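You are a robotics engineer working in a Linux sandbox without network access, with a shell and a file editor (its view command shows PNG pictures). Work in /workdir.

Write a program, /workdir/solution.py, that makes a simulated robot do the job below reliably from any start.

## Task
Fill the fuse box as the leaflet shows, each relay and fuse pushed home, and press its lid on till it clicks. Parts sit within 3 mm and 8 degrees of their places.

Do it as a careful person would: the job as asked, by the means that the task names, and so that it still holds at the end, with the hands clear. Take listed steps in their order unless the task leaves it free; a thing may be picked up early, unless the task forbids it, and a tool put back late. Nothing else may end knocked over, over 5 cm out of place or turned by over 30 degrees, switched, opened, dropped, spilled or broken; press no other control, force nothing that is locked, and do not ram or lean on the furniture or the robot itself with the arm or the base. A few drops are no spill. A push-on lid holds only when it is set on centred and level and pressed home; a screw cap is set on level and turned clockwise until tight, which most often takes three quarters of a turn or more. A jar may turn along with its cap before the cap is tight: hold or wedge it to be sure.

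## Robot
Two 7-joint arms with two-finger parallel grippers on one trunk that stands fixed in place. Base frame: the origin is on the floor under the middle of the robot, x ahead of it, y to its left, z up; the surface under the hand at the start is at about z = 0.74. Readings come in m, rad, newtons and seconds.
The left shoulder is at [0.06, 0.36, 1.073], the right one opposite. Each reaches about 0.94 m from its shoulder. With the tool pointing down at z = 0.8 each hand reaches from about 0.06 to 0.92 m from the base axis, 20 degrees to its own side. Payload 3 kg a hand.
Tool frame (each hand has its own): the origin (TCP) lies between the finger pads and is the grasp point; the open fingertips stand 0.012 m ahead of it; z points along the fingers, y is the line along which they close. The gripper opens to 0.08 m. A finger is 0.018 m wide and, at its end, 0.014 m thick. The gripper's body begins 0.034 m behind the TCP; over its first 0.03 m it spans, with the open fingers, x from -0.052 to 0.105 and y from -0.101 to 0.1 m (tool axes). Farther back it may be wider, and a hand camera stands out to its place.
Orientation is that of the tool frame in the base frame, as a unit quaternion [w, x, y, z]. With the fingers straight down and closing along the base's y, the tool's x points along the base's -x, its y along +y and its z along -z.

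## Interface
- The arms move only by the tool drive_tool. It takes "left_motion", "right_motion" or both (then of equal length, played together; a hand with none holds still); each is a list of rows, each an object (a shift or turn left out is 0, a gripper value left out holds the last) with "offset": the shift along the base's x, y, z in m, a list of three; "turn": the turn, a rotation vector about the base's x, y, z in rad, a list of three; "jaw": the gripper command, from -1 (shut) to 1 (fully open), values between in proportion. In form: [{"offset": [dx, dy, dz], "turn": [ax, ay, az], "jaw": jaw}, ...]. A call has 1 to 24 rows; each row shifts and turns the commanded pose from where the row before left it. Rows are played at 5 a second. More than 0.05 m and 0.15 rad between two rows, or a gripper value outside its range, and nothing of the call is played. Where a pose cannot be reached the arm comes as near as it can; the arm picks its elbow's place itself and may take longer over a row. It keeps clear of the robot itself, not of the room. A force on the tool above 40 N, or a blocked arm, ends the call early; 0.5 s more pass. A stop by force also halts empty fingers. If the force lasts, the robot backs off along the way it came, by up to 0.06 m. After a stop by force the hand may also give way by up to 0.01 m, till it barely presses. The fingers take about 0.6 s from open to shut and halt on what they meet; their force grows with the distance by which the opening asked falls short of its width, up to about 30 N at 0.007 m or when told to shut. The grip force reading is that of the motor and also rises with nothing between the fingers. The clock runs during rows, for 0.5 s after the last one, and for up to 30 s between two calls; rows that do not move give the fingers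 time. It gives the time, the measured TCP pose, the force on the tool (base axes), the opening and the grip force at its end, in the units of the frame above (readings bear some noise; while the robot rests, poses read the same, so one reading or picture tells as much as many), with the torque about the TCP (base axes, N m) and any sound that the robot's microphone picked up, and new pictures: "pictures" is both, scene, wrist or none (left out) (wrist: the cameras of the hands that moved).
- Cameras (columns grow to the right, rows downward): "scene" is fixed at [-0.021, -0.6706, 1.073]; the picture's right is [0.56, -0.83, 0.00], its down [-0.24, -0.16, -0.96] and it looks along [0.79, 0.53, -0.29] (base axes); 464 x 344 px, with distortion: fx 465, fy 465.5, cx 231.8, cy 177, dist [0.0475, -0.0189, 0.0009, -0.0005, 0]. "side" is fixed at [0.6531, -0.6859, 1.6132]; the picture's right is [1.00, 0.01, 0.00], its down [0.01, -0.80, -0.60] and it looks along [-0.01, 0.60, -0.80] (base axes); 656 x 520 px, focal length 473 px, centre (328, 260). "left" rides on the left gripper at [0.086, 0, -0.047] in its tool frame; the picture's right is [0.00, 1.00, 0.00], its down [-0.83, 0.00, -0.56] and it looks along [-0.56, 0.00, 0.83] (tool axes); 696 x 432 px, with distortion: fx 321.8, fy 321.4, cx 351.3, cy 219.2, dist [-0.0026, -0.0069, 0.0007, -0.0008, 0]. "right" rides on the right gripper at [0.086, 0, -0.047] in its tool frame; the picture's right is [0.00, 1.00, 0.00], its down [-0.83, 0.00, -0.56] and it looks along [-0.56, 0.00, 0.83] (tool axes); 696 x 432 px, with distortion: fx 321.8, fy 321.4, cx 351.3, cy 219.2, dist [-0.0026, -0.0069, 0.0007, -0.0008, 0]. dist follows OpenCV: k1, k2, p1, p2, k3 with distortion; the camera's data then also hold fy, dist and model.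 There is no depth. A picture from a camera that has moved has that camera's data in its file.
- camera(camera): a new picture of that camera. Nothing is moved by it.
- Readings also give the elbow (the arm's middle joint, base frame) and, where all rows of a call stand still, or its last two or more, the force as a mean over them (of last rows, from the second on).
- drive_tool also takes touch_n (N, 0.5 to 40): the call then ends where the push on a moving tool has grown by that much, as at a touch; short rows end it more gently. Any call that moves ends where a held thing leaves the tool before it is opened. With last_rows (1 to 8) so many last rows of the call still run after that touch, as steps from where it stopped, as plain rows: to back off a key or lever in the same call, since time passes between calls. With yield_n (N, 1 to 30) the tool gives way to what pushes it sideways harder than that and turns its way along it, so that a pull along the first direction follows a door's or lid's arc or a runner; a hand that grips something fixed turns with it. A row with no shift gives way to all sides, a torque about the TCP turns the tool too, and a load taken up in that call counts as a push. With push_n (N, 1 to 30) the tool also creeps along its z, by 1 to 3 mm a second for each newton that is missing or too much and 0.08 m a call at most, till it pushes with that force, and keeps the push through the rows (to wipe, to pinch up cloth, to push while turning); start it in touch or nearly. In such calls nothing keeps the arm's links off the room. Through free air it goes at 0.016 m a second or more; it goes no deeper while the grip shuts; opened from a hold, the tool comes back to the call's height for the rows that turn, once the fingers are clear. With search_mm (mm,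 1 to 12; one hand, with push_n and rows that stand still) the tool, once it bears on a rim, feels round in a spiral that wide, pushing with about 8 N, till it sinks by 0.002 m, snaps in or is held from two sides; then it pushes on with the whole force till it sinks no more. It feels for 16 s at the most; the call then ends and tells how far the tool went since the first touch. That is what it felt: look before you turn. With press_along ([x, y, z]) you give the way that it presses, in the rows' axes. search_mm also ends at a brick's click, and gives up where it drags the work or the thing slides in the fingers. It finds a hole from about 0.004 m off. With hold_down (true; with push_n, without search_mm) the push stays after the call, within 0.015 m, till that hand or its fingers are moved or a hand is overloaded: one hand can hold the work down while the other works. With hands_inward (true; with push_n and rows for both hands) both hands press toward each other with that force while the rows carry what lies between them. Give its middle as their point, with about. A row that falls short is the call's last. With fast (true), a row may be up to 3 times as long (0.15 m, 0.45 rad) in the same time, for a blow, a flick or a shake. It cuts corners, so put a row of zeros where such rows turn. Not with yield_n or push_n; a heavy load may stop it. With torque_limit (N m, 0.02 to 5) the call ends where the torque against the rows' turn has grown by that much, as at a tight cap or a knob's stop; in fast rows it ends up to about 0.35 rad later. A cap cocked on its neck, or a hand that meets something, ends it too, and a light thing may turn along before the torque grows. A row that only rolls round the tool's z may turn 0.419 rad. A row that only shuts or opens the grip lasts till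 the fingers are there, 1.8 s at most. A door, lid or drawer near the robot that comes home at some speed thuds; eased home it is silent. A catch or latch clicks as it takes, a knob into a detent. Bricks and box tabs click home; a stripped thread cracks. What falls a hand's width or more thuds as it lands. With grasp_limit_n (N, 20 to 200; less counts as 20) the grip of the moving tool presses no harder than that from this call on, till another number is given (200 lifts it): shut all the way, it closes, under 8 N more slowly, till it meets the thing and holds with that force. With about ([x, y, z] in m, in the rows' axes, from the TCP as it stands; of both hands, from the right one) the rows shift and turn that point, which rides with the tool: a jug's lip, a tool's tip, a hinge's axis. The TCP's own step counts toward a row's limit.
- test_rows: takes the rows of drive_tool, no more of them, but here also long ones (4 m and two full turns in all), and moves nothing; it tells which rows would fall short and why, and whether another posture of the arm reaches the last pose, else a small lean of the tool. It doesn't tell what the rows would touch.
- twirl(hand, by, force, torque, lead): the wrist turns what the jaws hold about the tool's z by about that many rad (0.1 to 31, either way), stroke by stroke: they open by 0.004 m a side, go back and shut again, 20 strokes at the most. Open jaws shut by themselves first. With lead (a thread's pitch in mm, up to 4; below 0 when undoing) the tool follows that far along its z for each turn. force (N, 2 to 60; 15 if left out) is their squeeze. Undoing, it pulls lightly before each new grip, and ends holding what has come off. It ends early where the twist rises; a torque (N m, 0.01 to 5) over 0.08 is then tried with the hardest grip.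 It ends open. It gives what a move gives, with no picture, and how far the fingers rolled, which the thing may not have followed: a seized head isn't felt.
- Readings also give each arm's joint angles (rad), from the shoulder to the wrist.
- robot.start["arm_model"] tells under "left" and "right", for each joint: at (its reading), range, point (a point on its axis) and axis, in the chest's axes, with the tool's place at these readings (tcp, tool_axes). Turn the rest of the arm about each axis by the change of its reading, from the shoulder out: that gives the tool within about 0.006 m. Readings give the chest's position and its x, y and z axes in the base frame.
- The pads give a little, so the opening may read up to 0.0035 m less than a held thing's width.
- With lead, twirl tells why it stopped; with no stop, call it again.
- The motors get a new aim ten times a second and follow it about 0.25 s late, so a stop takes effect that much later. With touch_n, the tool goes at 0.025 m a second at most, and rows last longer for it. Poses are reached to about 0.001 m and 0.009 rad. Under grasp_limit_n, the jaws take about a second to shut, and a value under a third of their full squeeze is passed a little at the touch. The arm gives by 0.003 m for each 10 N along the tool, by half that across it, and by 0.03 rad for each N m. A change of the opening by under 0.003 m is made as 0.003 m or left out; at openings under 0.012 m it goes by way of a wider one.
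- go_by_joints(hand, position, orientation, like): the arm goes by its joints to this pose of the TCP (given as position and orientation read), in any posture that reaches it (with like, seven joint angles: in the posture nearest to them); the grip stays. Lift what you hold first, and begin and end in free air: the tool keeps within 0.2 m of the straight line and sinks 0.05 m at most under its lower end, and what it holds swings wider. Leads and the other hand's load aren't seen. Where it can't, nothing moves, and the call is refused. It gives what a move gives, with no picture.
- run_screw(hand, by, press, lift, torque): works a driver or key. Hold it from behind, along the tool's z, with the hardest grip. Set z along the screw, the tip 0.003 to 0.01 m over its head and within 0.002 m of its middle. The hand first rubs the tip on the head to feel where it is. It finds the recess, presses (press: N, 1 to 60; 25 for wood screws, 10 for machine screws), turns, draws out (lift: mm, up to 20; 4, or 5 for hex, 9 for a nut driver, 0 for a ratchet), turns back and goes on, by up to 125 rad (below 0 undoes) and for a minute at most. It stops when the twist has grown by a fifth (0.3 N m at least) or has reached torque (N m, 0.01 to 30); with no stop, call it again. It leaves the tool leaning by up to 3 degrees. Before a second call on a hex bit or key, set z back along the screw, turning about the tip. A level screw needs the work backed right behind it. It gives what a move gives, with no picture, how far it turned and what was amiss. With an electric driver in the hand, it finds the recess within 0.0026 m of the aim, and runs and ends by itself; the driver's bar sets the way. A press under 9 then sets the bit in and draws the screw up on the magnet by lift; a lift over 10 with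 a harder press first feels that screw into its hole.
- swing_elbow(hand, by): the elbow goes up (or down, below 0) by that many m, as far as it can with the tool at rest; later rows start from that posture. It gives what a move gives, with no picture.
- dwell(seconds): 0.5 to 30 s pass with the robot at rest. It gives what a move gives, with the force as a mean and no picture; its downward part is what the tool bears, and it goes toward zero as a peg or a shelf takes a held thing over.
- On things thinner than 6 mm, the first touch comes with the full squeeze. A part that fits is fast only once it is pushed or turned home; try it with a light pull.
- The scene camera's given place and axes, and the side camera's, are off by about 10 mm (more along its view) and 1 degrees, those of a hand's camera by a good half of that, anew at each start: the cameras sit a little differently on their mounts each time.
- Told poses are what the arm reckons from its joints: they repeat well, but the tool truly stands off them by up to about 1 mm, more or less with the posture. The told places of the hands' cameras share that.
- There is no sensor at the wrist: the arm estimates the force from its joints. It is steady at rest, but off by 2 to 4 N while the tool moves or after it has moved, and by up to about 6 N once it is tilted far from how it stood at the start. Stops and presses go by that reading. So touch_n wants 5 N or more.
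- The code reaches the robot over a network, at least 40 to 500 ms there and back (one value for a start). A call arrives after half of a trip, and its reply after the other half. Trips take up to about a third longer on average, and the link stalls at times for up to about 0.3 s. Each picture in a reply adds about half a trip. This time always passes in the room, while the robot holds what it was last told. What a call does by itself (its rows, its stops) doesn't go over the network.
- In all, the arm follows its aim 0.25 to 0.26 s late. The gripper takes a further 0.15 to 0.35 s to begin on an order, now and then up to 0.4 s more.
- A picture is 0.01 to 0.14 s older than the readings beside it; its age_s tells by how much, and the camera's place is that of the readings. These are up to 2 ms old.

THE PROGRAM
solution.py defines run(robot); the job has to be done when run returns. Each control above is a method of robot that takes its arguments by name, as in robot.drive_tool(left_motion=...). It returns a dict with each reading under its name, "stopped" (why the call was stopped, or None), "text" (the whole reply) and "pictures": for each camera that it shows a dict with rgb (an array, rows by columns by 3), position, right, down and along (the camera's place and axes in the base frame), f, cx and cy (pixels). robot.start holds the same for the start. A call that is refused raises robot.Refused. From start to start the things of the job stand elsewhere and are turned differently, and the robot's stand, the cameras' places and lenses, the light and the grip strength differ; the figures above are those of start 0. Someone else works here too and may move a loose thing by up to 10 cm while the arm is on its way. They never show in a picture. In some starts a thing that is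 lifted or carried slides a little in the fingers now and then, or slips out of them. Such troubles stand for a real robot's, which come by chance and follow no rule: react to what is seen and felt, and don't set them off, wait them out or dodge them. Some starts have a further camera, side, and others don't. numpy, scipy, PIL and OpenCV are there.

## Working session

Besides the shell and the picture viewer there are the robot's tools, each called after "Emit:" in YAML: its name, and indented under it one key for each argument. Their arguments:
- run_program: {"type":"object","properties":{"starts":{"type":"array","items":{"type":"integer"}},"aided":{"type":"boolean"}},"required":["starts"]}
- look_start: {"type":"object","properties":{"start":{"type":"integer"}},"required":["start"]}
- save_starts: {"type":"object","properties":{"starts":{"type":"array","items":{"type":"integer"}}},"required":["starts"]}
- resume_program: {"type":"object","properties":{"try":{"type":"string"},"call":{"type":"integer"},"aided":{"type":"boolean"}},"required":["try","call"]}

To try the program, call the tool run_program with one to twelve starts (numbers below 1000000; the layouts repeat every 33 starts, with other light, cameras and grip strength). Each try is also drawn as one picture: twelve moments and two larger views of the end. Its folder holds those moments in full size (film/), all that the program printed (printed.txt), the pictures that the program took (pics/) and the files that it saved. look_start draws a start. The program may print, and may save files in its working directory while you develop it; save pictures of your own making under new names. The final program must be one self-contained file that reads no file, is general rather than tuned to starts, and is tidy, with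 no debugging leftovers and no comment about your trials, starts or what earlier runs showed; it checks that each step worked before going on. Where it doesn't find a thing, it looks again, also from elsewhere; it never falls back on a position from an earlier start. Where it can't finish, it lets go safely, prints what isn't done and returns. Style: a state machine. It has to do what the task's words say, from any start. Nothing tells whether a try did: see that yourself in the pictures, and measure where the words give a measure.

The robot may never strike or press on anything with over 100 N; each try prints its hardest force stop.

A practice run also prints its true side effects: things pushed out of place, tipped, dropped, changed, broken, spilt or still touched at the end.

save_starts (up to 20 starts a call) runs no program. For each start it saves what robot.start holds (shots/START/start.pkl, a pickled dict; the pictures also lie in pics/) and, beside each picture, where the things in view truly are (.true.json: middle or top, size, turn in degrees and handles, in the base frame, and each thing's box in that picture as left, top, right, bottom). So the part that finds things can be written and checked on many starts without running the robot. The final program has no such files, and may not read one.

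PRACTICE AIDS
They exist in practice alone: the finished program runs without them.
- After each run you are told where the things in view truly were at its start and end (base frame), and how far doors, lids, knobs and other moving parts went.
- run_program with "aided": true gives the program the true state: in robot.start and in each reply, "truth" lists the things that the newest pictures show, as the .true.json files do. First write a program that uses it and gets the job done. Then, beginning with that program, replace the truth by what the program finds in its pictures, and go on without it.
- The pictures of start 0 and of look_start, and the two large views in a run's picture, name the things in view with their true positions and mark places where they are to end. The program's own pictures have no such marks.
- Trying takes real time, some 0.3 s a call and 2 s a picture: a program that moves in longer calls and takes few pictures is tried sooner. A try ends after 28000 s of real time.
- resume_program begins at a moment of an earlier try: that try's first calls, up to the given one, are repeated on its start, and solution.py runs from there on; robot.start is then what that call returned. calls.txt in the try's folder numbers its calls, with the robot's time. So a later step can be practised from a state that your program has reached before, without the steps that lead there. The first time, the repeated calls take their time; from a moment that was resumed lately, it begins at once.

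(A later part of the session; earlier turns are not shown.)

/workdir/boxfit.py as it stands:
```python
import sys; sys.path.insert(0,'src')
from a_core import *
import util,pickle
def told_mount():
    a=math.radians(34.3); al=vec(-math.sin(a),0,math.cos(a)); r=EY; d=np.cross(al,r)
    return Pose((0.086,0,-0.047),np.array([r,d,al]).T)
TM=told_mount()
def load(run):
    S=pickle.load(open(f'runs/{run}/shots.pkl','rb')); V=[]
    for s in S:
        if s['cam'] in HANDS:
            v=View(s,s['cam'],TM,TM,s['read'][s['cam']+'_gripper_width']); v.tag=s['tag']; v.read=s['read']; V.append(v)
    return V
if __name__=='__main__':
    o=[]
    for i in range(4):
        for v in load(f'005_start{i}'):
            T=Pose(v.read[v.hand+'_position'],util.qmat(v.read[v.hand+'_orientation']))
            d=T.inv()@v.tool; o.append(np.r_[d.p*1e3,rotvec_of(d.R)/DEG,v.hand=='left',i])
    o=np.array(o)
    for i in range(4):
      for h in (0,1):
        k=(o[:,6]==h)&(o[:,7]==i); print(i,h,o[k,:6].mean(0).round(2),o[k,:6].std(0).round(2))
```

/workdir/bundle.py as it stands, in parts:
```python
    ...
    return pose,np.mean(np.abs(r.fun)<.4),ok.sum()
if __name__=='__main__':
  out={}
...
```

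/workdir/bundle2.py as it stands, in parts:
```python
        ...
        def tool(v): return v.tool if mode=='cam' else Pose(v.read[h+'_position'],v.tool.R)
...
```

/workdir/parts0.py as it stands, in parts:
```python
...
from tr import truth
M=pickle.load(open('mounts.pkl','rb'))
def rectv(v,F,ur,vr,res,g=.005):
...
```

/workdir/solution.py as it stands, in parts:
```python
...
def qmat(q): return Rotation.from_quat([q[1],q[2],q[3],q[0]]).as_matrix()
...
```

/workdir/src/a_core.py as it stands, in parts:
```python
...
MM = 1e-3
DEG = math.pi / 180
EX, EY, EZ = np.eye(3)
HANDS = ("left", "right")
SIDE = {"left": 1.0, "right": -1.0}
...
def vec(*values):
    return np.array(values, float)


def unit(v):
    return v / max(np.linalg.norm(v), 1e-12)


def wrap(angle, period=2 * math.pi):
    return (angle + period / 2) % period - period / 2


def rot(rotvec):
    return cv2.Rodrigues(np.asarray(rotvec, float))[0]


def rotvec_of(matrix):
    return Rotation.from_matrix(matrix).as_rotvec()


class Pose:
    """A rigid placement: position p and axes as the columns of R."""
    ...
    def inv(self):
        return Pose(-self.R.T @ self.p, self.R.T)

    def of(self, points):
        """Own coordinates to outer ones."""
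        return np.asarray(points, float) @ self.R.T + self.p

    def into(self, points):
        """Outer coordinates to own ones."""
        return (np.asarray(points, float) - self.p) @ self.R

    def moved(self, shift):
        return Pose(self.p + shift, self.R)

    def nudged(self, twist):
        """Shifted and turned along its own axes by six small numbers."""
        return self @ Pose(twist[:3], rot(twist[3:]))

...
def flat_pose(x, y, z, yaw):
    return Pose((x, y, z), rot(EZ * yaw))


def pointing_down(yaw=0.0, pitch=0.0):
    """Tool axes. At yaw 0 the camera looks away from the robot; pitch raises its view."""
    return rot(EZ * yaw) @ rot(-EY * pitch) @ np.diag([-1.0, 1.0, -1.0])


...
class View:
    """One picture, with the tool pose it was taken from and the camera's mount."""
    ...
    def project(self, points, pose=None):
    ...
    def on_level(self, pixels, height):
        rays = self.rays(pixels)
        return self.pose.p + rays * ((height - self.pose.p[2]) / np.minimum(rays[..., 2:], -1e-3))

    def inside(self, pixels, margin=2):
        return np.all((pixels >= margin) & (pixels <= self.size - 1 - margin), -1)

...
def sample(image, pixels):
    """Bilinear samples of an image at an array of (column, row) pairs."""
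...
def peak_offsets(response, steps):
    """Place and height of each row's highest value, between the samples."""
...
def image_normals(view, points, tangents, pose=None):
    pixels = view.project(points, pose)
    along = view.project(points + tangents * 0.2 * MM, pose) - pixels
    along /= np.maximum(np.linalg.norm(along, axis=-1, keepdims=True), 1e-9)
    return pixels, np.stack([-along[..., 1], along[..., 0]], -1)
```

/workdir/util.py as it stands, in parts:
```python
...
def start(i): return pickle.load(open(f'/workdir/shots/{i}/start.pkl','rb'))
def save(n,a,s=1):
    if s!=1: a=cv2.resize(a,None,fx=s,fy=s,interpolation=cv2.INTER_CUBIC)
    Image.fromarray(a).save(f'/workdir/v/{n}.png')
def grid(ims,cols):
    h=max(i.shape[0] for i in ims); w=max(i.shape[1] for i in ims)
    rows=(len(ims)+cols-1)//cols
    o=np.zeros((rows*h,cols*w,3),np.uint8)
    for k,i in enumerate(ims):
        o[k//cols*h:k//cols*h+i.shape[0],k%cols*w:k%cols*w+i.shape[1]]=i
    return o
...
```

View /workdir/v/a.png

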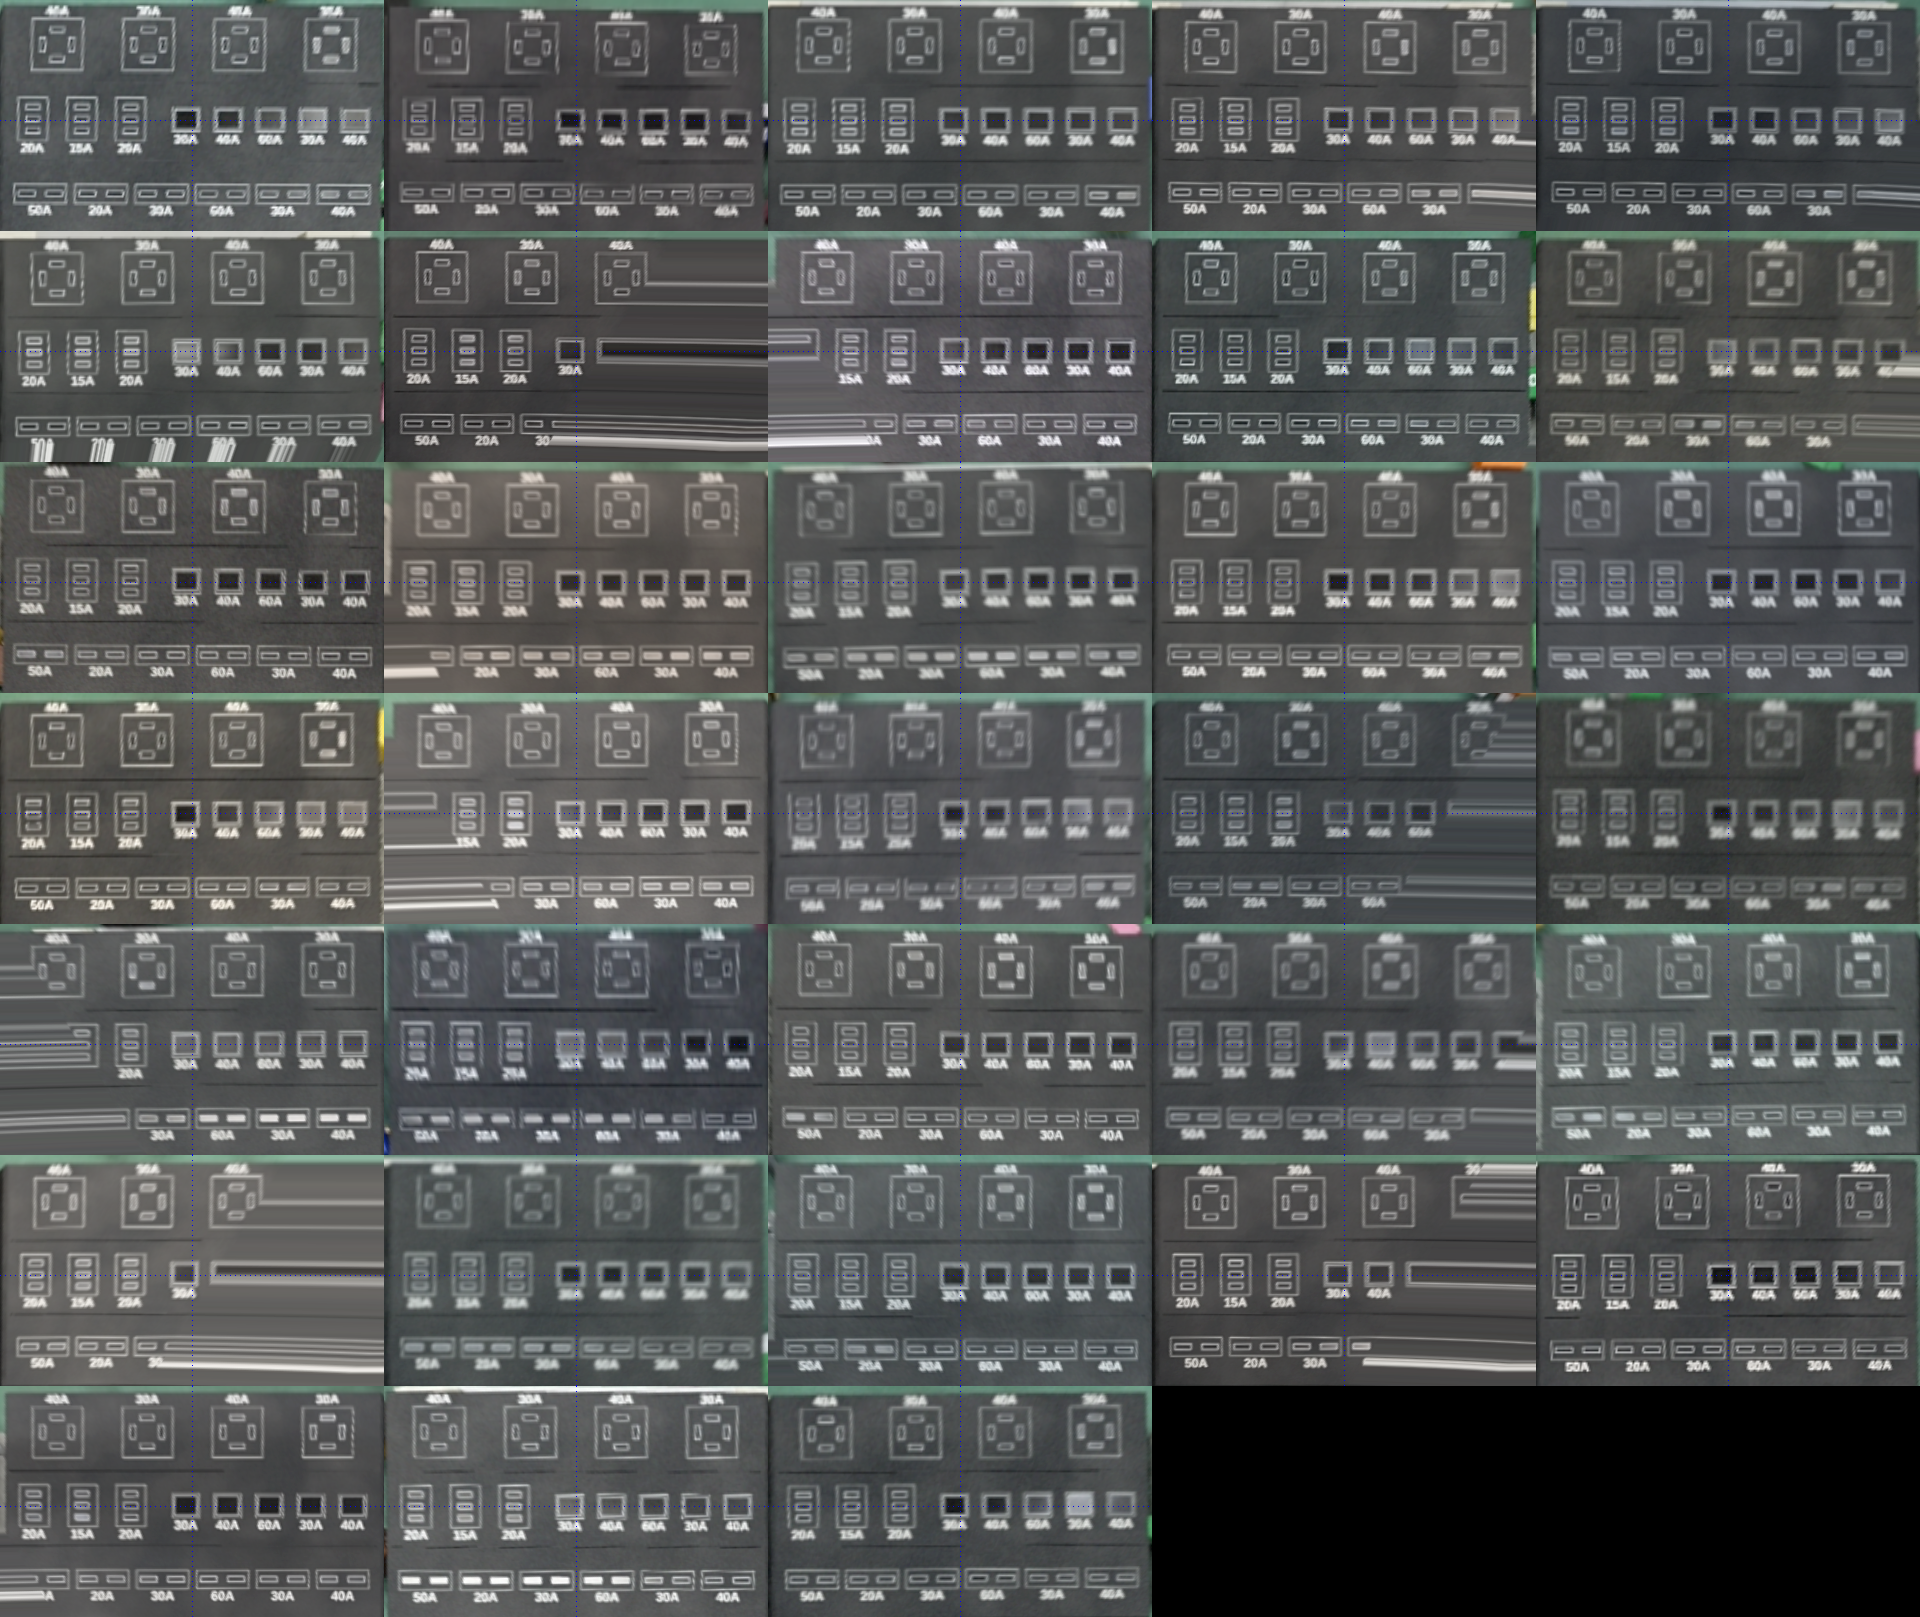

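```bash
cd /workdir; cat > env0.py <<'E'
from bundle import *
M=pickle.load(open('mounts.pkl','rb'))
def cal(run,k):
    V=load(run)
    for v in V: v.pose=v.tool@TM.nudged(M[k,v.hand])
    return V
def rectv(v,F,ur,vr,res,g=.01,gamma=.6):
    a,b=np.meshgrid(np.arange(*ur,res),np.arange(*vr,res))
    px=v.project(F.of(np.stack([a,b,0*a],-1)))
    im=sample(v.rgb,px)*v.inside(px)[...,None]; im=(255*(im/255.)**gamma).astype(np.uint8)
    for k in np.arange(np.ceil(ur[0]/g),ur[1]/g):
        c=min(int(round((k*g-ur[0])/res)),im.shape[1]-1); im[::6,c]=(255,0,0); cv2.putText(im,str(int(round(k*g*1e3))),(c+1,12),0,.35,(255,255,0))
    for k in np.arange(np.ceil(vr[0]/g),vr[1]/g):
        c=min(int(round((k*g-vr[0])/res)),im.shape[0]-1); im[c,::6]=(255,0,0); cv2.putText(im,str(int(round(k*g*1e3))),(1,c-1),0,.35,(255,255,0))
    return im
YX=np.array([[0,1,0],[1,0,0],[0,0,-1.]]); YZ=np.array([[0,0,1],[1,0,0],[0,1,0.]]); XZ=np.array([[1,0,0],[0,0,-1],[0,1,0.]])
if __name__=='__main__':
    V=cal('005_start0',0); W=cal('003_start0',0)
    o=[rectv(V[4],Pose((.635,-.05,.79),YX),(-.15,.15),(-.1,.1),.00032),
       rectv(V[4],Pose((.635,-.05,.746),YX),(-.15,.15),(-.1,.1),.00032),
       rectv(V[8],Pose((.635-.07,-.05,.74),YZ),(-.15,.15),(-.01,.06),.00032),
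       rectv(V[5],Pose((.635,-.05-.115,.74),XZ),(-.1,.1),(-.01,.06),.00022),
       ]
    o=[np.vstack([o[0],o[2]]),np.vstack([o[1],np.pad(o[3],((0,0),(0,o[1].shape[1]-o[3].shape[1]),(0,0)))])]
    p=[rectv(W[9],Pose((.635,-.05,.76),YX),(-.37,-.1),(-.08,.1),.0003),rectv(V[9],Pose((.635,-.05,.76),YX),(-.37,-.1),(-.08,.1),.0003)]
    util.save('a',util.grid(o+p,2))
E
python3 env0.py
```

```text
(no output)
```

View /workdir/v/a.png

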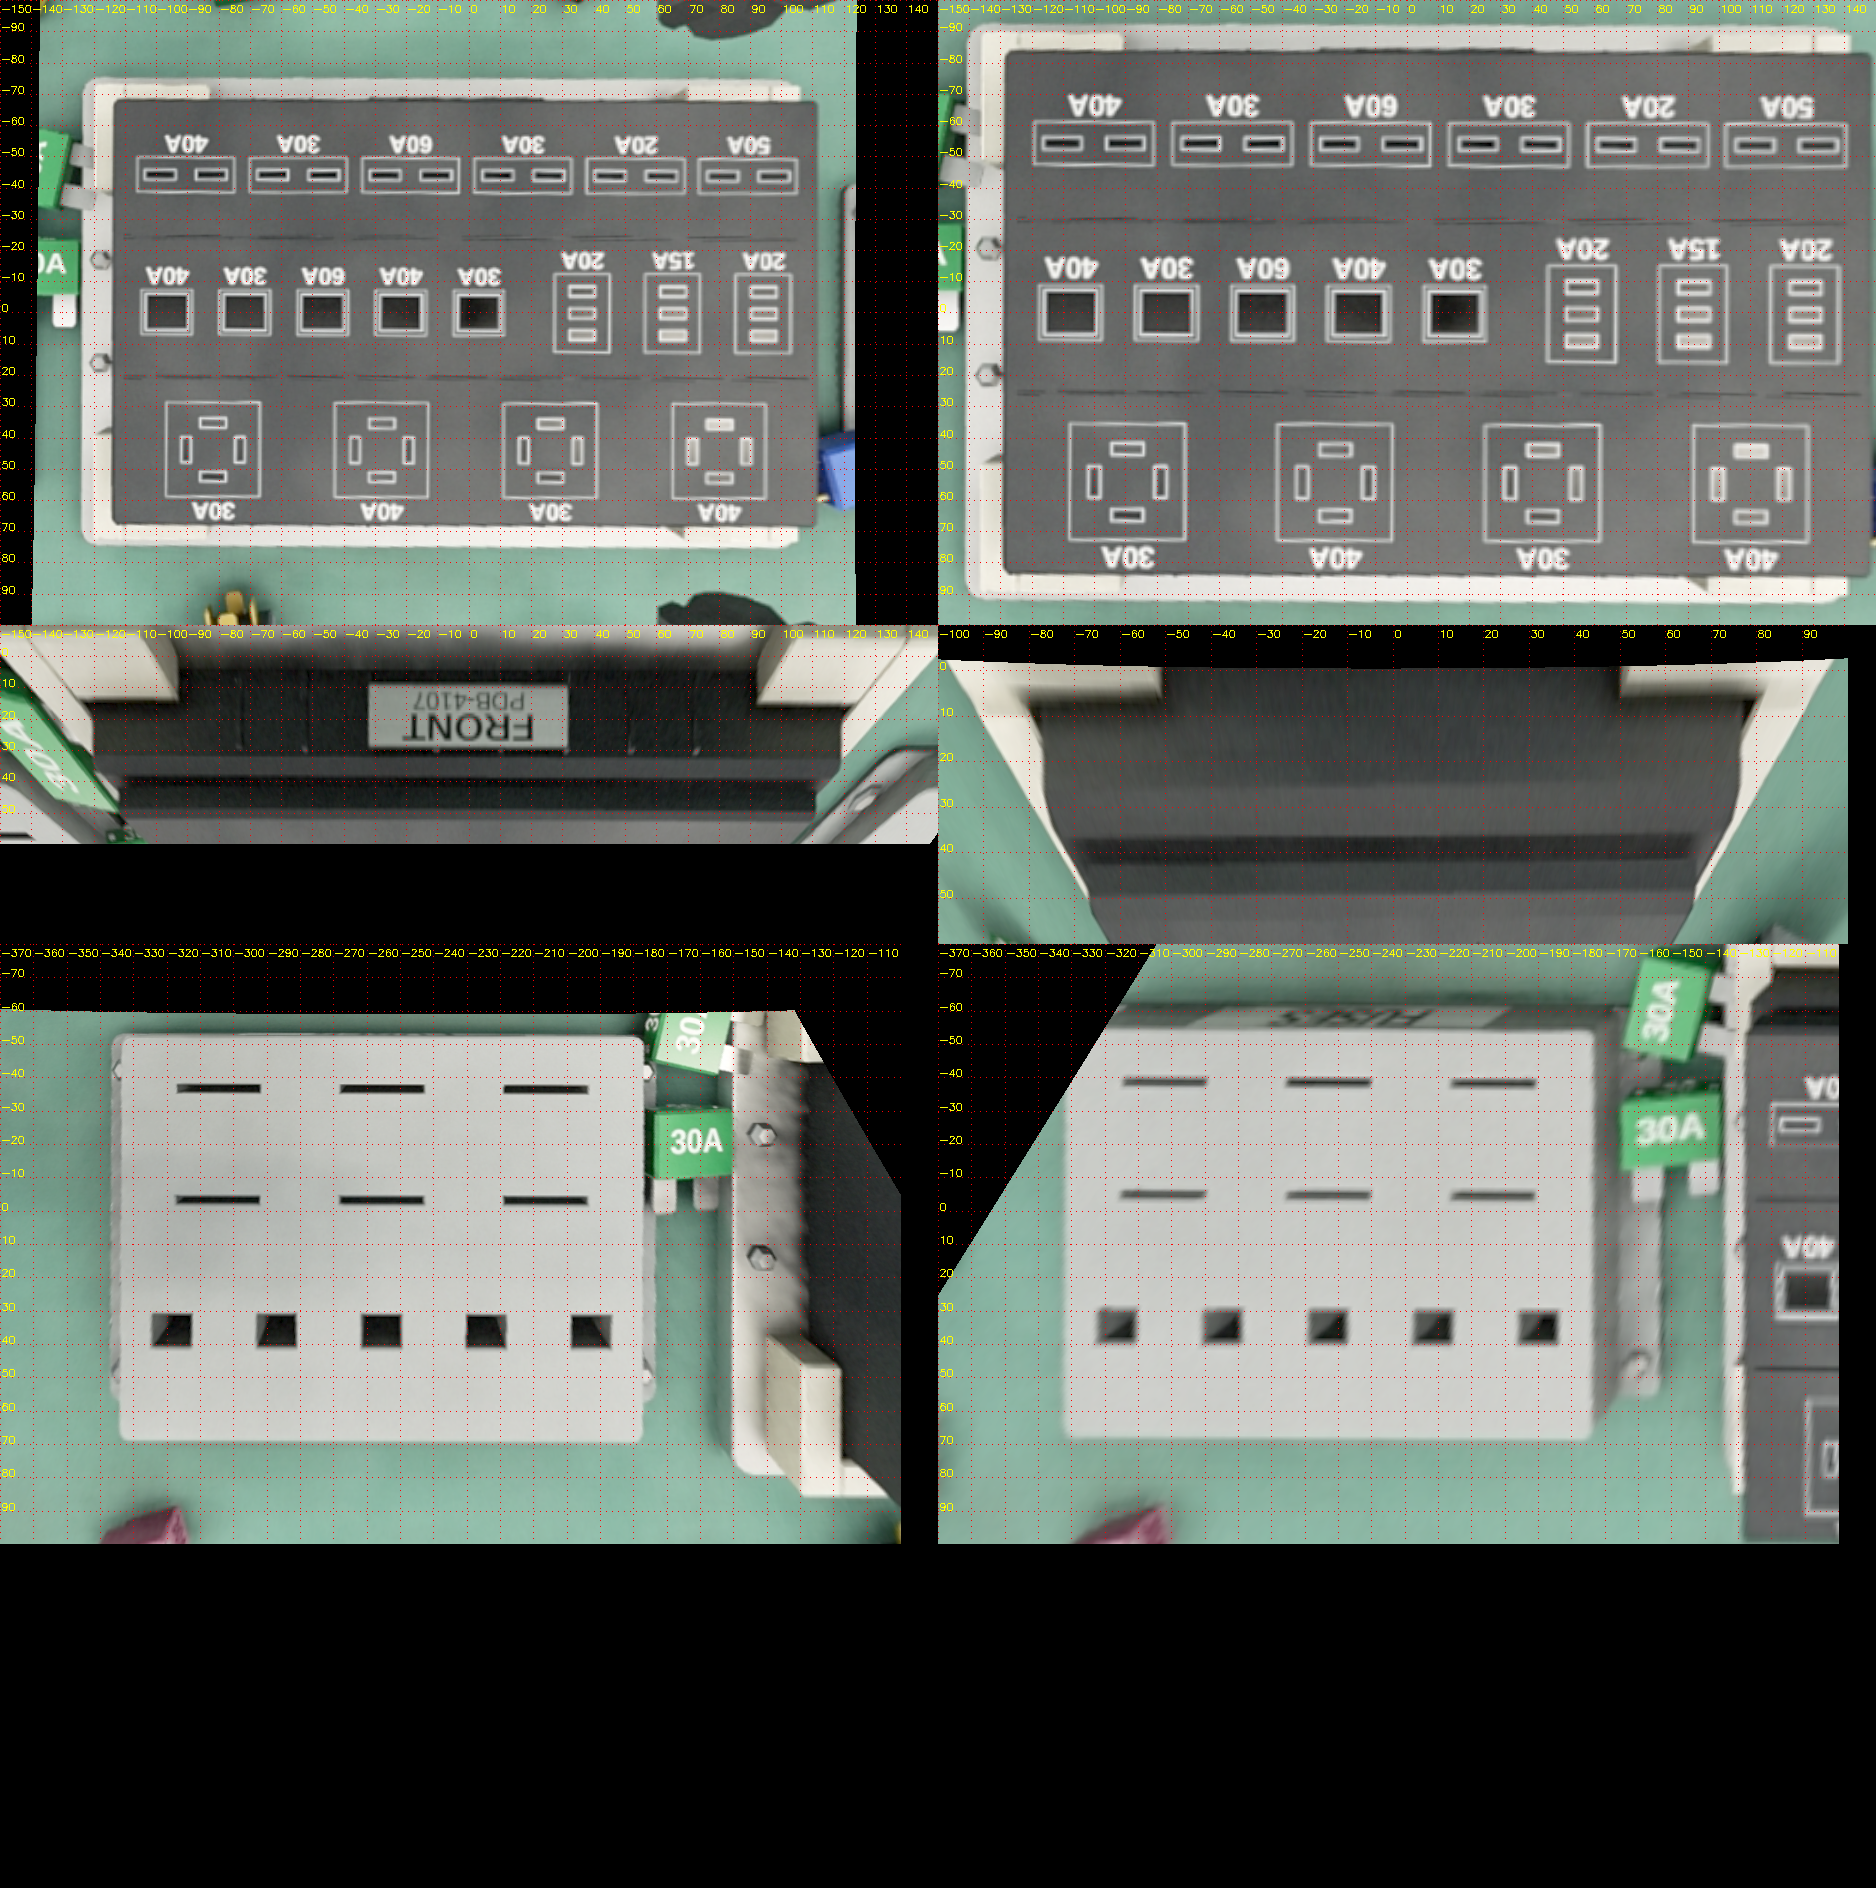

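```bash
cd /workdir; cat > src/b_model.py <<'E'


# ------------------------------------------------- what the things look like

@dataclass(frozen=True)
class Kind:
    """A kind of part. Its frame lies where body and contacts meet, z points to
    its head, and x runs from the front of the box to the back once it is seated."""
    name: str
    body: tuple        # size of the housing in mm
    contacts: tuple    # (x, y, size x, size y) of each blade or plug in mm
    contact_mm: float
    metal: str         # colour of the contacts; empty for a plug of the housing's colour
    outline: tuple     # size of the white outline round its socket in mm
    giver_mm: float    # place along z of the fingers that pick it up
    taker_mm: float    # place along z of the fingers that take it over

    @property
    def size(self):
        return vec(*self.body) * MM

    @property
    def contact(self):
        return self.contact_mm * MM


SQUARE = Kind("square relay", (28, 28, 25),
              ((8.6, 0, 1.4, 6.3), (-8.6, 0, 1.4, 6.3), (0, 8.6, 6.3, 1.4), (0, -8.6, 6.3, 1.4)),
              12, "brass", (30.1, 30.1), 3.0, 24.0)
NARROW = Kind("narrow relay", (23, 15.5, 25), ((7, 0, 1.4, 6.3), (0, 0, 1.4, 6.3), (-7, 0, 1.4, 6.3)),
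              12, "brass", (25.1, 17.6), 0.5, 25.5)
CARTRIDGE = Kind("cartridge fuse", (12, 14, 19), ((0, 0, 9.6, 11.6),), 8, "", (11.5, 13.5), -2.5, 21.5)
MAXI = Kind("maxi fuse", (9, 29, 21.5), ((0, 8, 1.2, 8), (0, -8, 1.2, 8)),
            12.5, "tin", (11.1, 31.1), 0.5, 21.5)


@dataclass(frozen=True)
class Socket:
    kind: Kind
    colour: str
    x_mm: float
    y_mm: float

    @property
    def place(self):
        return Pose((self.x_mm * MM, self.y_mm * MM, 0))

    def __str__(self):
        return f"{self.colour} {self.kind.name} (socket at {self.x_mm:g}, {self.y_mm:g} mm)"


# Steps 2 to 5 of the leaflet, each from left to right, in the frame of the box's deck.
LEAFLET_STEPS = (
    [Socket(SQUARE, c, 44, y) for c, y in zip(("black", "grey", "black", "grey"), (81, 27, -27, -81))],
    [Socket(NARROW, c, 0, y) for c, y in zip(("blue", "brown", "blue"), (95, 66, 37))],
    [Socket(CARTRIDGE, c, 0, y)
     for c, y in zip(("pink", "green", "yellow", "pink", "green"), (4, -21, -46, -71, -96))],
    [Socket(MAXI, c, -44, y)
     for c, y in zip(("red", "yellow", "green", "blue", "green", "orange"), (90, 54, 18, -18, -54, -90))],
)
SOCKETS = [socket for step in LEAFLET_STEPS for socket in step]
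DECK_HEIGHT = 50 * MM

# The camera as the data sheet places it in the tool frame.
TOLD_MOUNT = Pose((0.086, 0, -0.047), rot(-EY * 34.3 * DEG) @ rot(EZ * 90 * DEG))
TIP = 12 * MM
E
cat > src/c_box.py <<'E'


# ------------------------------------------- finding the box and the mounts

def outline_points(sockets, count=6):
    """Points on the printed socket outlines, and the lines' directions there."""
    points, tangents = [], []
    for socket in sockets:
        half = vec(*socket.kind.outline, 0) * MM / 2
        for across, along in ((EX, EY), (EY, EX)):
            for side, t in itertools.product((-1, 1), np.linspace(-0.8, 0.8, count)):
                points.append(socket.place.p + half * (side * across + t * along))
                tangents.append(along)
    return np.array(points), np.array(tangents)


def rough_box(view, table_z):
    """Best match of the socket outlines in a picture: (score, pose of the deck)."""
    half = np.array([70, 120])
    template = np.zeros(2 * half, np.float32)
    marks = np.round(outline_points(SOCKETS, 60)[0][:, :2] / MM).astype(int) + half
    template[marks[:, 0], marks[:, 1]] = 1
    template = cv2.GaussianBlur(template, (0, 0), 1.2)
    template -= cv2.GaussianBlur(template, (0, 0), 4)
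    ahead = view.on_level(view.centre, table_z)
    grid = np.stack(np.meshgrid(np.arange(-260, 260), np.arange(-400, 400), 0, indexing="ij"), -1)[:, :, 0] * MM

    def match(height, yaw):
        frame = flat_pose(ahead[0], ahead[1], height, yaw)
        pixels = view.project(frame.of(grid))
        lines = cv2.morphologyEx(np.log(sample(view.grey, pixels) + 20), cv2.MORPH_TOPHAT, np.ones((5, 5)))
        scores = cv2.matchTemplate(np.minimum(lines, 0.5) * view.inside(pixels), template, cv2.TM_CCOEFF_NORMED)
        row, column = np.unravel_index(scores.argmax(), scores.shape)
        return float(scores[row, column]), frame @ Pose(grid[row + half[0], column + half[1]])

    deck = table_z + DECK_HEIGHT
    best = max((match(deck, yaw * DEG) for yaw in range(-9, 10, 3)), key=lambda m: m[0])
    return max((match(deck + dz * MM, best[1].yaw + turn * DEG)
                for dz in (-12, -6, 0, 6, 12) for turn in (-1, 0, 1)), key=lambda m: m[0])


def find_lines(view, points, tangents, reach, pose=None):
    """Nearest bright line to each point: its pixel, the normal, and whether it showed."""
    pixels, normals = image_normals(view, points, tangents, pose)
    steps = np.arange(-reach - 2, reach + 2.01, 0.5)
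    profile = sample(view.grey, pixels[:, None] + normals[:, None] * steps[None, :, None])
    response = -ndimage.gaussian_filter1d(profile, 1.6, axis=1, order=2)[:, 3:-3]
    offsets, height = peak_offsets(response, steps[3:-3])
    return pixels + normals * offsets[:, None], normals, view.inside(pixels, reach + 3) & (height > 0.8)


def camera_over_deck(view, guess):
    """The camera's pose in the deck's frame from the outlines alone, or None."""
    pose = guess
    plain = [socket for socket in SOCKETS if socket.kind is not CARTRIDGE]
    for sockets, reach in ((plain, 6), (plain, 4), (plain, 2), (SOCKETS, 1.5)):
        points, tangents = outline_points(sockets)
        found, normals, seen = find_lines(view, points, tangents, reach, pose)
        if seen.sum() < 100:
            return None

        def misses(twist):
            return ((view.project(points[seen], pose.nudged(twist)) - found[seen]) * normals[seen]).sum(1)

        fit = least_squares(misses, np.zeros(6), loss="cauchy", f_scale=reach / 6, x_scale=[MM] * 3 + [0.005] * 3)
        pose = pose.nudged(fit.x)
    return pose if np.mean(np.abs(fit.fun) < 0.4) > 0.6 else None


def pad_edges(opening):
    """Edges of the finger pads that face the camera, and the way to their dark side."""
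    points, tangents, inward = [], [], []
    for side in (-1, 1):
        for z in np.linspace(-4, 6, 6):
            points.append(vec(8.8, side * (opening / MM / 2 + 9.3), z) * MM)
            tangents.append(EZ)
            inward.append(-side * EY)
        for y in np.linspace(2, 8, 6):
            points.append(vec(8.8, side * (opening / MM / 2 + y), 10.0) * MM)
            tangents.append(EY)
            inward.append(-EZ)
    return np.array(points), np.array(tangents), np.array(inward)


def find_pad_edges(view, mount):
    points, tangents, inward = pad_edges(view.opening)
    pixels, normals = image_normals(view, points, tangents, mount)
    normals *= np.sign(((pixels - view.project(points + inward * MM, mount)) * normals).sum(1))[:, None]
    steps = np.arange(-10, 10.01, 0.5)
    profile = sample(view.grey, pixels[:, None] + normals[:, None] * steps[None, :, None])
    offsets, height = peak_offsets(ndimage.gaussian_filter1d(profile, 2, axis=1, order=1), steps)
    seen = (height > 3) & view.inside(pixels)
    return points[seen], (pixels + normals * offsets[:, None])[seen], normals[seen]


def solve_mount(sightings, deck):
    """Camera mount and deck pose that agree with several (view, camera over deck) pairs
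    and with the places of the fingers in those views."""
    guess = np.r_[np.zeros(6), deck.p, deck.yaw]
    pads = []

    def misses(x):
        mount, deck = TOLD_MOUNT.nudged(x[:6]), flat_pose(*x[6:])
        out = [x[:3] / 0.02, x[3:6] / 0.03]
        for view, camera in sightings:
            seen = view.tool @ mount @ camera.inv()
            out += [(seen.p - deck.p) / (0.25 * MM), rotvec_of(seen.R @ deck.R.T) / (0.1 * DEG)]
        for view, points, found, normals in pads:
            out.append(((view.project(points, mount) - found) * normals).sum(1) / 1.5)
        return np.concatenate(out)

    guess = least_squares(misses, guess, x_scale=MM).x
    pads = [(view, *find_pad_edges(view, TOLD_MOUNT.nudged(guess[:6]))) for view, _ in sightings]
    guess = least_squares(misses, guess, x_scale=MM, loss="soft_l1").x
    return TOLD_MOUNT.nudged(guess[:6]), flat_pose(*guess[6:])
E
cat > src/f_arms.py <<'E'


# --------------------------------------------------------------- the arms

SHOULDER = {hand: vec(0.06, 0.36 * SIDE[hand], 1.073) for hand in HANDS}
FULL_OPENING = 0.08


def arm_state(hand, pose):
    """Distance from shoulder to wrist, and the last joint's angle, at a tool pose."""
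    away = pose.into(SHOULDER[hand]) + EZ * 0.207
    stretch = math.hypot(math.hypot(away[0], away[1]) - 0.088, away[2])
    roll = wrap(SIDE[hand] * math.atan2(away[1], away[0]) + 45 * DEG) - 45 * DEG
    return stretch, roll


def in_reach(hand, pose, slack=0.0):
    stretch, roll = arm_state(hand, pose)
    return 0.3 < stretch < 0.705 - slack and -195 * DEG < roll < 103 * DEG


def lean_and_yaw(hand, pose):
    """A tool's axes as a lean from straight down and a yaw inside the wrist's range."""
    axis = np.cross(-EZ, pose.R[:, 2])
    lean = unit(axis) * math.atan2(np.linalg.norm(axis), -pose.R[2, 2])
    yaw = Pose(R=rot(-lean) @ pose.R @ pointing_down().T).yaw
    away = pose.p - SHOULDER[hand]
    middle = math.atan2(away[1], away[0]) - SIDE[hand] * 45 * DEG
    return lean, middle + wrap(yaw - middle)


def glide(hand, start, end, step=0.045, turn=0.135):
    """Poses from start (left out) to end, never turning through the wrist's stop."""
    (lean0, yaw0), (lean1, yaw1) = lean_and_yaw(hand, start), lean_and_yaw(hand, end)
    if np.linalg.norm(rotvec_of(end.R @ start.R.T)) < 20 * DEG:
        yaw1 = yaw0 + wrap(yaw1 - yaw0)
    swing = math.hypot(np.linalg.norm(lean1 - lean0), yaw1 - yaw0) * 1.05
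    count = max(1, math.ceil(max(np.linalg.norm(end.p - start.p) / step, swing / turn)))
    while True:
        poses = [Pose(start.p + (end.p - start.p) * t,
                      rot(lean0 + (lean1 - lean0) * t) @ pointing_down(yaw0 + (yaw1 - yaw0) * t))
                 for t in np.arange(1, count + 1) / count]
        if all(np.linalg.norm(rotvec_of(b.R @ a.R.T)) < 0.148 for a, b in zip([start] + poses, poses)):
            return poses
        count += 1


class Blocked(Exception):
    """A move through free air did not get to its end."""


class Arms:
    """The robot's controls, in the frame that the calibrated cameras measure in."""

    def __init__(self, robot):
        self.robot, self.reading = robot, robot.start
        self.mount = {hand: TOLD_MOUNT for hand in HANDS}
        self.frame_shift = {hand: np.zeros(3) for hand in HANDS}
        self.bias = {hand: np.zeros(3) for hand in HANDS}
        self.ordered = {hand: self.told(hand) for hand in HANDS}
        self.sounds = []

    def told(self, hand):
        w, x, y, z = self.reading[hand + "_orientation"]
        return Pose(self.reading[hand + "_position"], Rotation.from_quat([x, y, z, w]).as_matrix())

    def pose(self, hand):
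        return self.told(hand).moved(self.bias[hand])

    def aim(self, hand):
        return self.ordered[hand].moved(self.bias[hand])

    def opening(self, hand):
        return self.reading[hand + "_gripper_width"]

    def force(self, hand):
        return np.array(self.reading[hand + "_force"], float)

    def view_of(self, reply, hand):
        view = View(reply["pictures"][hand], hand, TOLD_MOUNT, self.mount[hand], self.opening(hand))
        view.tool = view.tool.moved(self.frame_shift[hand])
        view.pose = view.pose.moved(self.frame_shift[hand])
        return view

    def look(self, hand):
        view = self.view_of(self.robot.camera(camera=hand), hand)
        self.bias[hand] = view.tool.p - self.told(hand).p
        return view

    def rows(self, start, poses):
        return [{"offset": (b.p - a.p).tolist(), "turn": rotvec_of(b.R @ a.R.T).tolist()}
                for a, b in zip([start] + poses, poses)]

    def play(self, motions, **options):
        self.reading = self.robot.drive_tool(**{hand + "_motion": rows for hand, rows in motions.items()}, **options)
        if self.reading.get("heard"):
            self.sounds.append(str(self.reading["heard"]))
        return self.reading["stopped"]

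    def follow(self, paths, openings=None, step=0.045, **options):
        """Leads each hand through its list of poses. Returns why it stopped early, if it did."""
        motions = {}
        for hand, path in paths.items():
            stops = [self.aim(hand)] + path
            poses = [pose for a, b in zip(stops, stops[1:]) for pose in glide(hand, a, b, step)]
            motions[hand] = self.rows(stops[0], poses)
            if openings and hand in openings:
                motions[hand][0]["jaw"] = jaw_command(openings[hand])
        length = max(len(rows) for rows in motions.values())
        motions = {hand: rows + [{}] * (length - len(rows)) for hand, rows in motions.items()}
        stopped = None
        for first in range(0, length, 24):
            stopped = stopped or self.play({h: rows[first:first + 24] for h, rows in motions.items()}, **options)
        for hand, path in paths.items():
            if not stopped and np.linalg.norm(self.pose(hand).p - path[-1].p) > 15 * MM:
                stopped = "fell short"
            self.ordered[hand] = self.told(hand) if stopped else path[-1].moved(-self.bias[hand])
        return stopped

    def set_opening(self, hand, opening):
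        self.play({hand: [{"jaw": jaw_command(opening)}]})
        return self.opening(hand)


def jaw_command(opening):
    return float(np.clip(2 * opening / FULL_OPENING - 1, -1, 1))


def aimed_at(target, axes, distance):
    """The tool pose with these axes whose camera has the target a little above its middle."""
    sight = TOLD_MOUNT.of(vec(0, -0.09, 1) * distance)
    return Pose(target - axes @ sight, axes)
E
cat > dev_survey.py <<'E'


import pickle
LOG=open('log.txt','w')
def log(*a): print(*a,file=LOG,flush=True)
np.set_printoptions(suppress=True,linewidth=200,precision=3)
def run(robot):
    A=Arms(robot); V=[A.view_of(robot.start,h) for h in HANDS]
    tags=['start','start']
    sc,deck=max((rough_box(v,.74) for v in V),key=lambda m:m[0]); log(sc,deck.p,deck.yaw)
    def see(h,tag):
        v=A.look(h); V.append(v); tags.append(tag); log(h,tag,v.tool.p,np.array(arm_state(h,v.tool)),A.reading[h+'_joint angles']); return v
    def park(h): return Pose((0.40,0.42*SIDE[h],1.0),pointing_down())
    def cam_at(p,R): return Pose(p-R@TOLD_MOUNT.p,R)
    log(A.follow({h:[park(h)] for h in HANDS}))
    for h in HANDS:
        s=SIDE[h]; b=deck.p
        for p,yaw,pit in (((-.22,.33,.30),0,0),((-.02,.36,.28),-90,-25),((-.02,.1,.28),-90,-25),((-.24,.13,.26),0,-20)):
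            T=cam_at(b+vec(p[0],p[1]*s,p[2]),pointing_down(yaw*s*DEG,pit*DEG))
            log(A.follow({h:[T]}),in_reach(h,T)); see(h,'survey')
        for yaw,pit,roll,w in ((0,5,0,.08),(40,-15,0,.05),(-45,-10,-20,.05),(-90,10,0,.08),(-90,-20,0,.08)):
            R=pointing_down(yaw*s*DEG,pit*DEG)@rot(EX*roll*s*DEG)
            T=aimed_at(b,R,.21)
            while not in_reach(h,T,.01): T=T.moved(unit((SHOULDER[h]-T.p)*(1,1,0))*.01)
            log(A.follow({h:[T]},{h:w})); see(h,'box')
        log(A.follow({h:[A.aim(h).moved(EZ*.05),park(h)]}))
    if deck.p[0]<.6 and deck.p[1]<-.08:
      for x in np.arange(.82,.88,.01):
        T=Pose((x,-.36,.76),pointing_down()); log(x,arm_state('right',T),robot.test_rows(right_motion=A.rows(A.aim('right'),[T]))['text'])
    h='right'
    for p,yaw,pit in (((.05,-.30,.25),0,0),((.1,-.45,.25),45,0)):
        T=cam_at(deck.p+vec(*p),pointing_down(yaw*DEG,pit*DEG))
        while not in_reach(h,T,.01): T=T.moved(unit((SHOULDER[h]-T.p)*(1,1,0))*.01)
        log(A.follow({h:[T]})); see(h,'lid')
    for v in V: v._grey=None
    pickle.dump([dict(v.__dict__,tool=(v.tool.p,v.tool.R),pose=None,tag=t) for v,t in zip(V,tags)],open('views.pkl','wb'))
E
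cat src/a_core.py src/b_model.py src/c_box.py src/f_arms.py dev_survey.py > solution.py; python3 -c "
import boxfit,solution as s,numpy as np,util,time
print(np.abs(s.TOLD_MOUNT.R-boxfit.TM.R).max())
for i in (0,6,18,19,25):
  st=util.start(i);t=time.time()
  print([(round(m[0],2),m[1].p.round(3)) for m in [s.rough_box(s.View(st['pictures'][h],h,s.TOLD_MOUNT,s.TOLD_MOUNT,.08),.74) for h in s.HANDS]],time.time()-t)
for h in s.HANDS: print(s.arm_state(h,s.Pose(st[h+'_position'],util.qmat(st[h+'_orientation']))),st[h+'_joint angles'],s.arm_state(h,s.Pose((.6,0,.9),s.pointing_down(-1.57*s.SIDE[h]))))
"
```

```text
6.123233995736766e-17
[(0.36, array([ 0.631, -0.057,  0.802])), (0.38, array([ 0.634, -0.049,  0.796]))] 1.4873378276824951
[(0.15, array([0.588, 0.025, 0.778])), (0.16, array([ 0.588, -0.108,  0.79 ]))] 1.4648845195770264
[(0.14, array([0.696, 0.432, 0.784])), (0.29, array([ 0.681, -0.102,  0.796]))] 1.4285025596618652
[(0.35, array([ 0.578, -0.061,  0.79 ])), (0.28, array([ 0.582, -0.053,  0.802]))] 1.4770255088806152
[(0.17, array([0.62 , 0.541, 0.79 ])), (0.2, array([ 0.638, -0.044,  0.802]))] 1.437013864517212
(0.46378779310705676, 0.17593962545252761) [0.12, -0.007, 0.056, 2.217, 0.0, 0.93, 0.176] (0.5620285896583027, -0.9819973964524324)
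(0.4198633693289105, 0.15003187379721883) [0.068, -0.209, 0.08, 2.374, 0.021, 0.976, 0.134] (0.5620285896583027, -0.9819973964524324)
```

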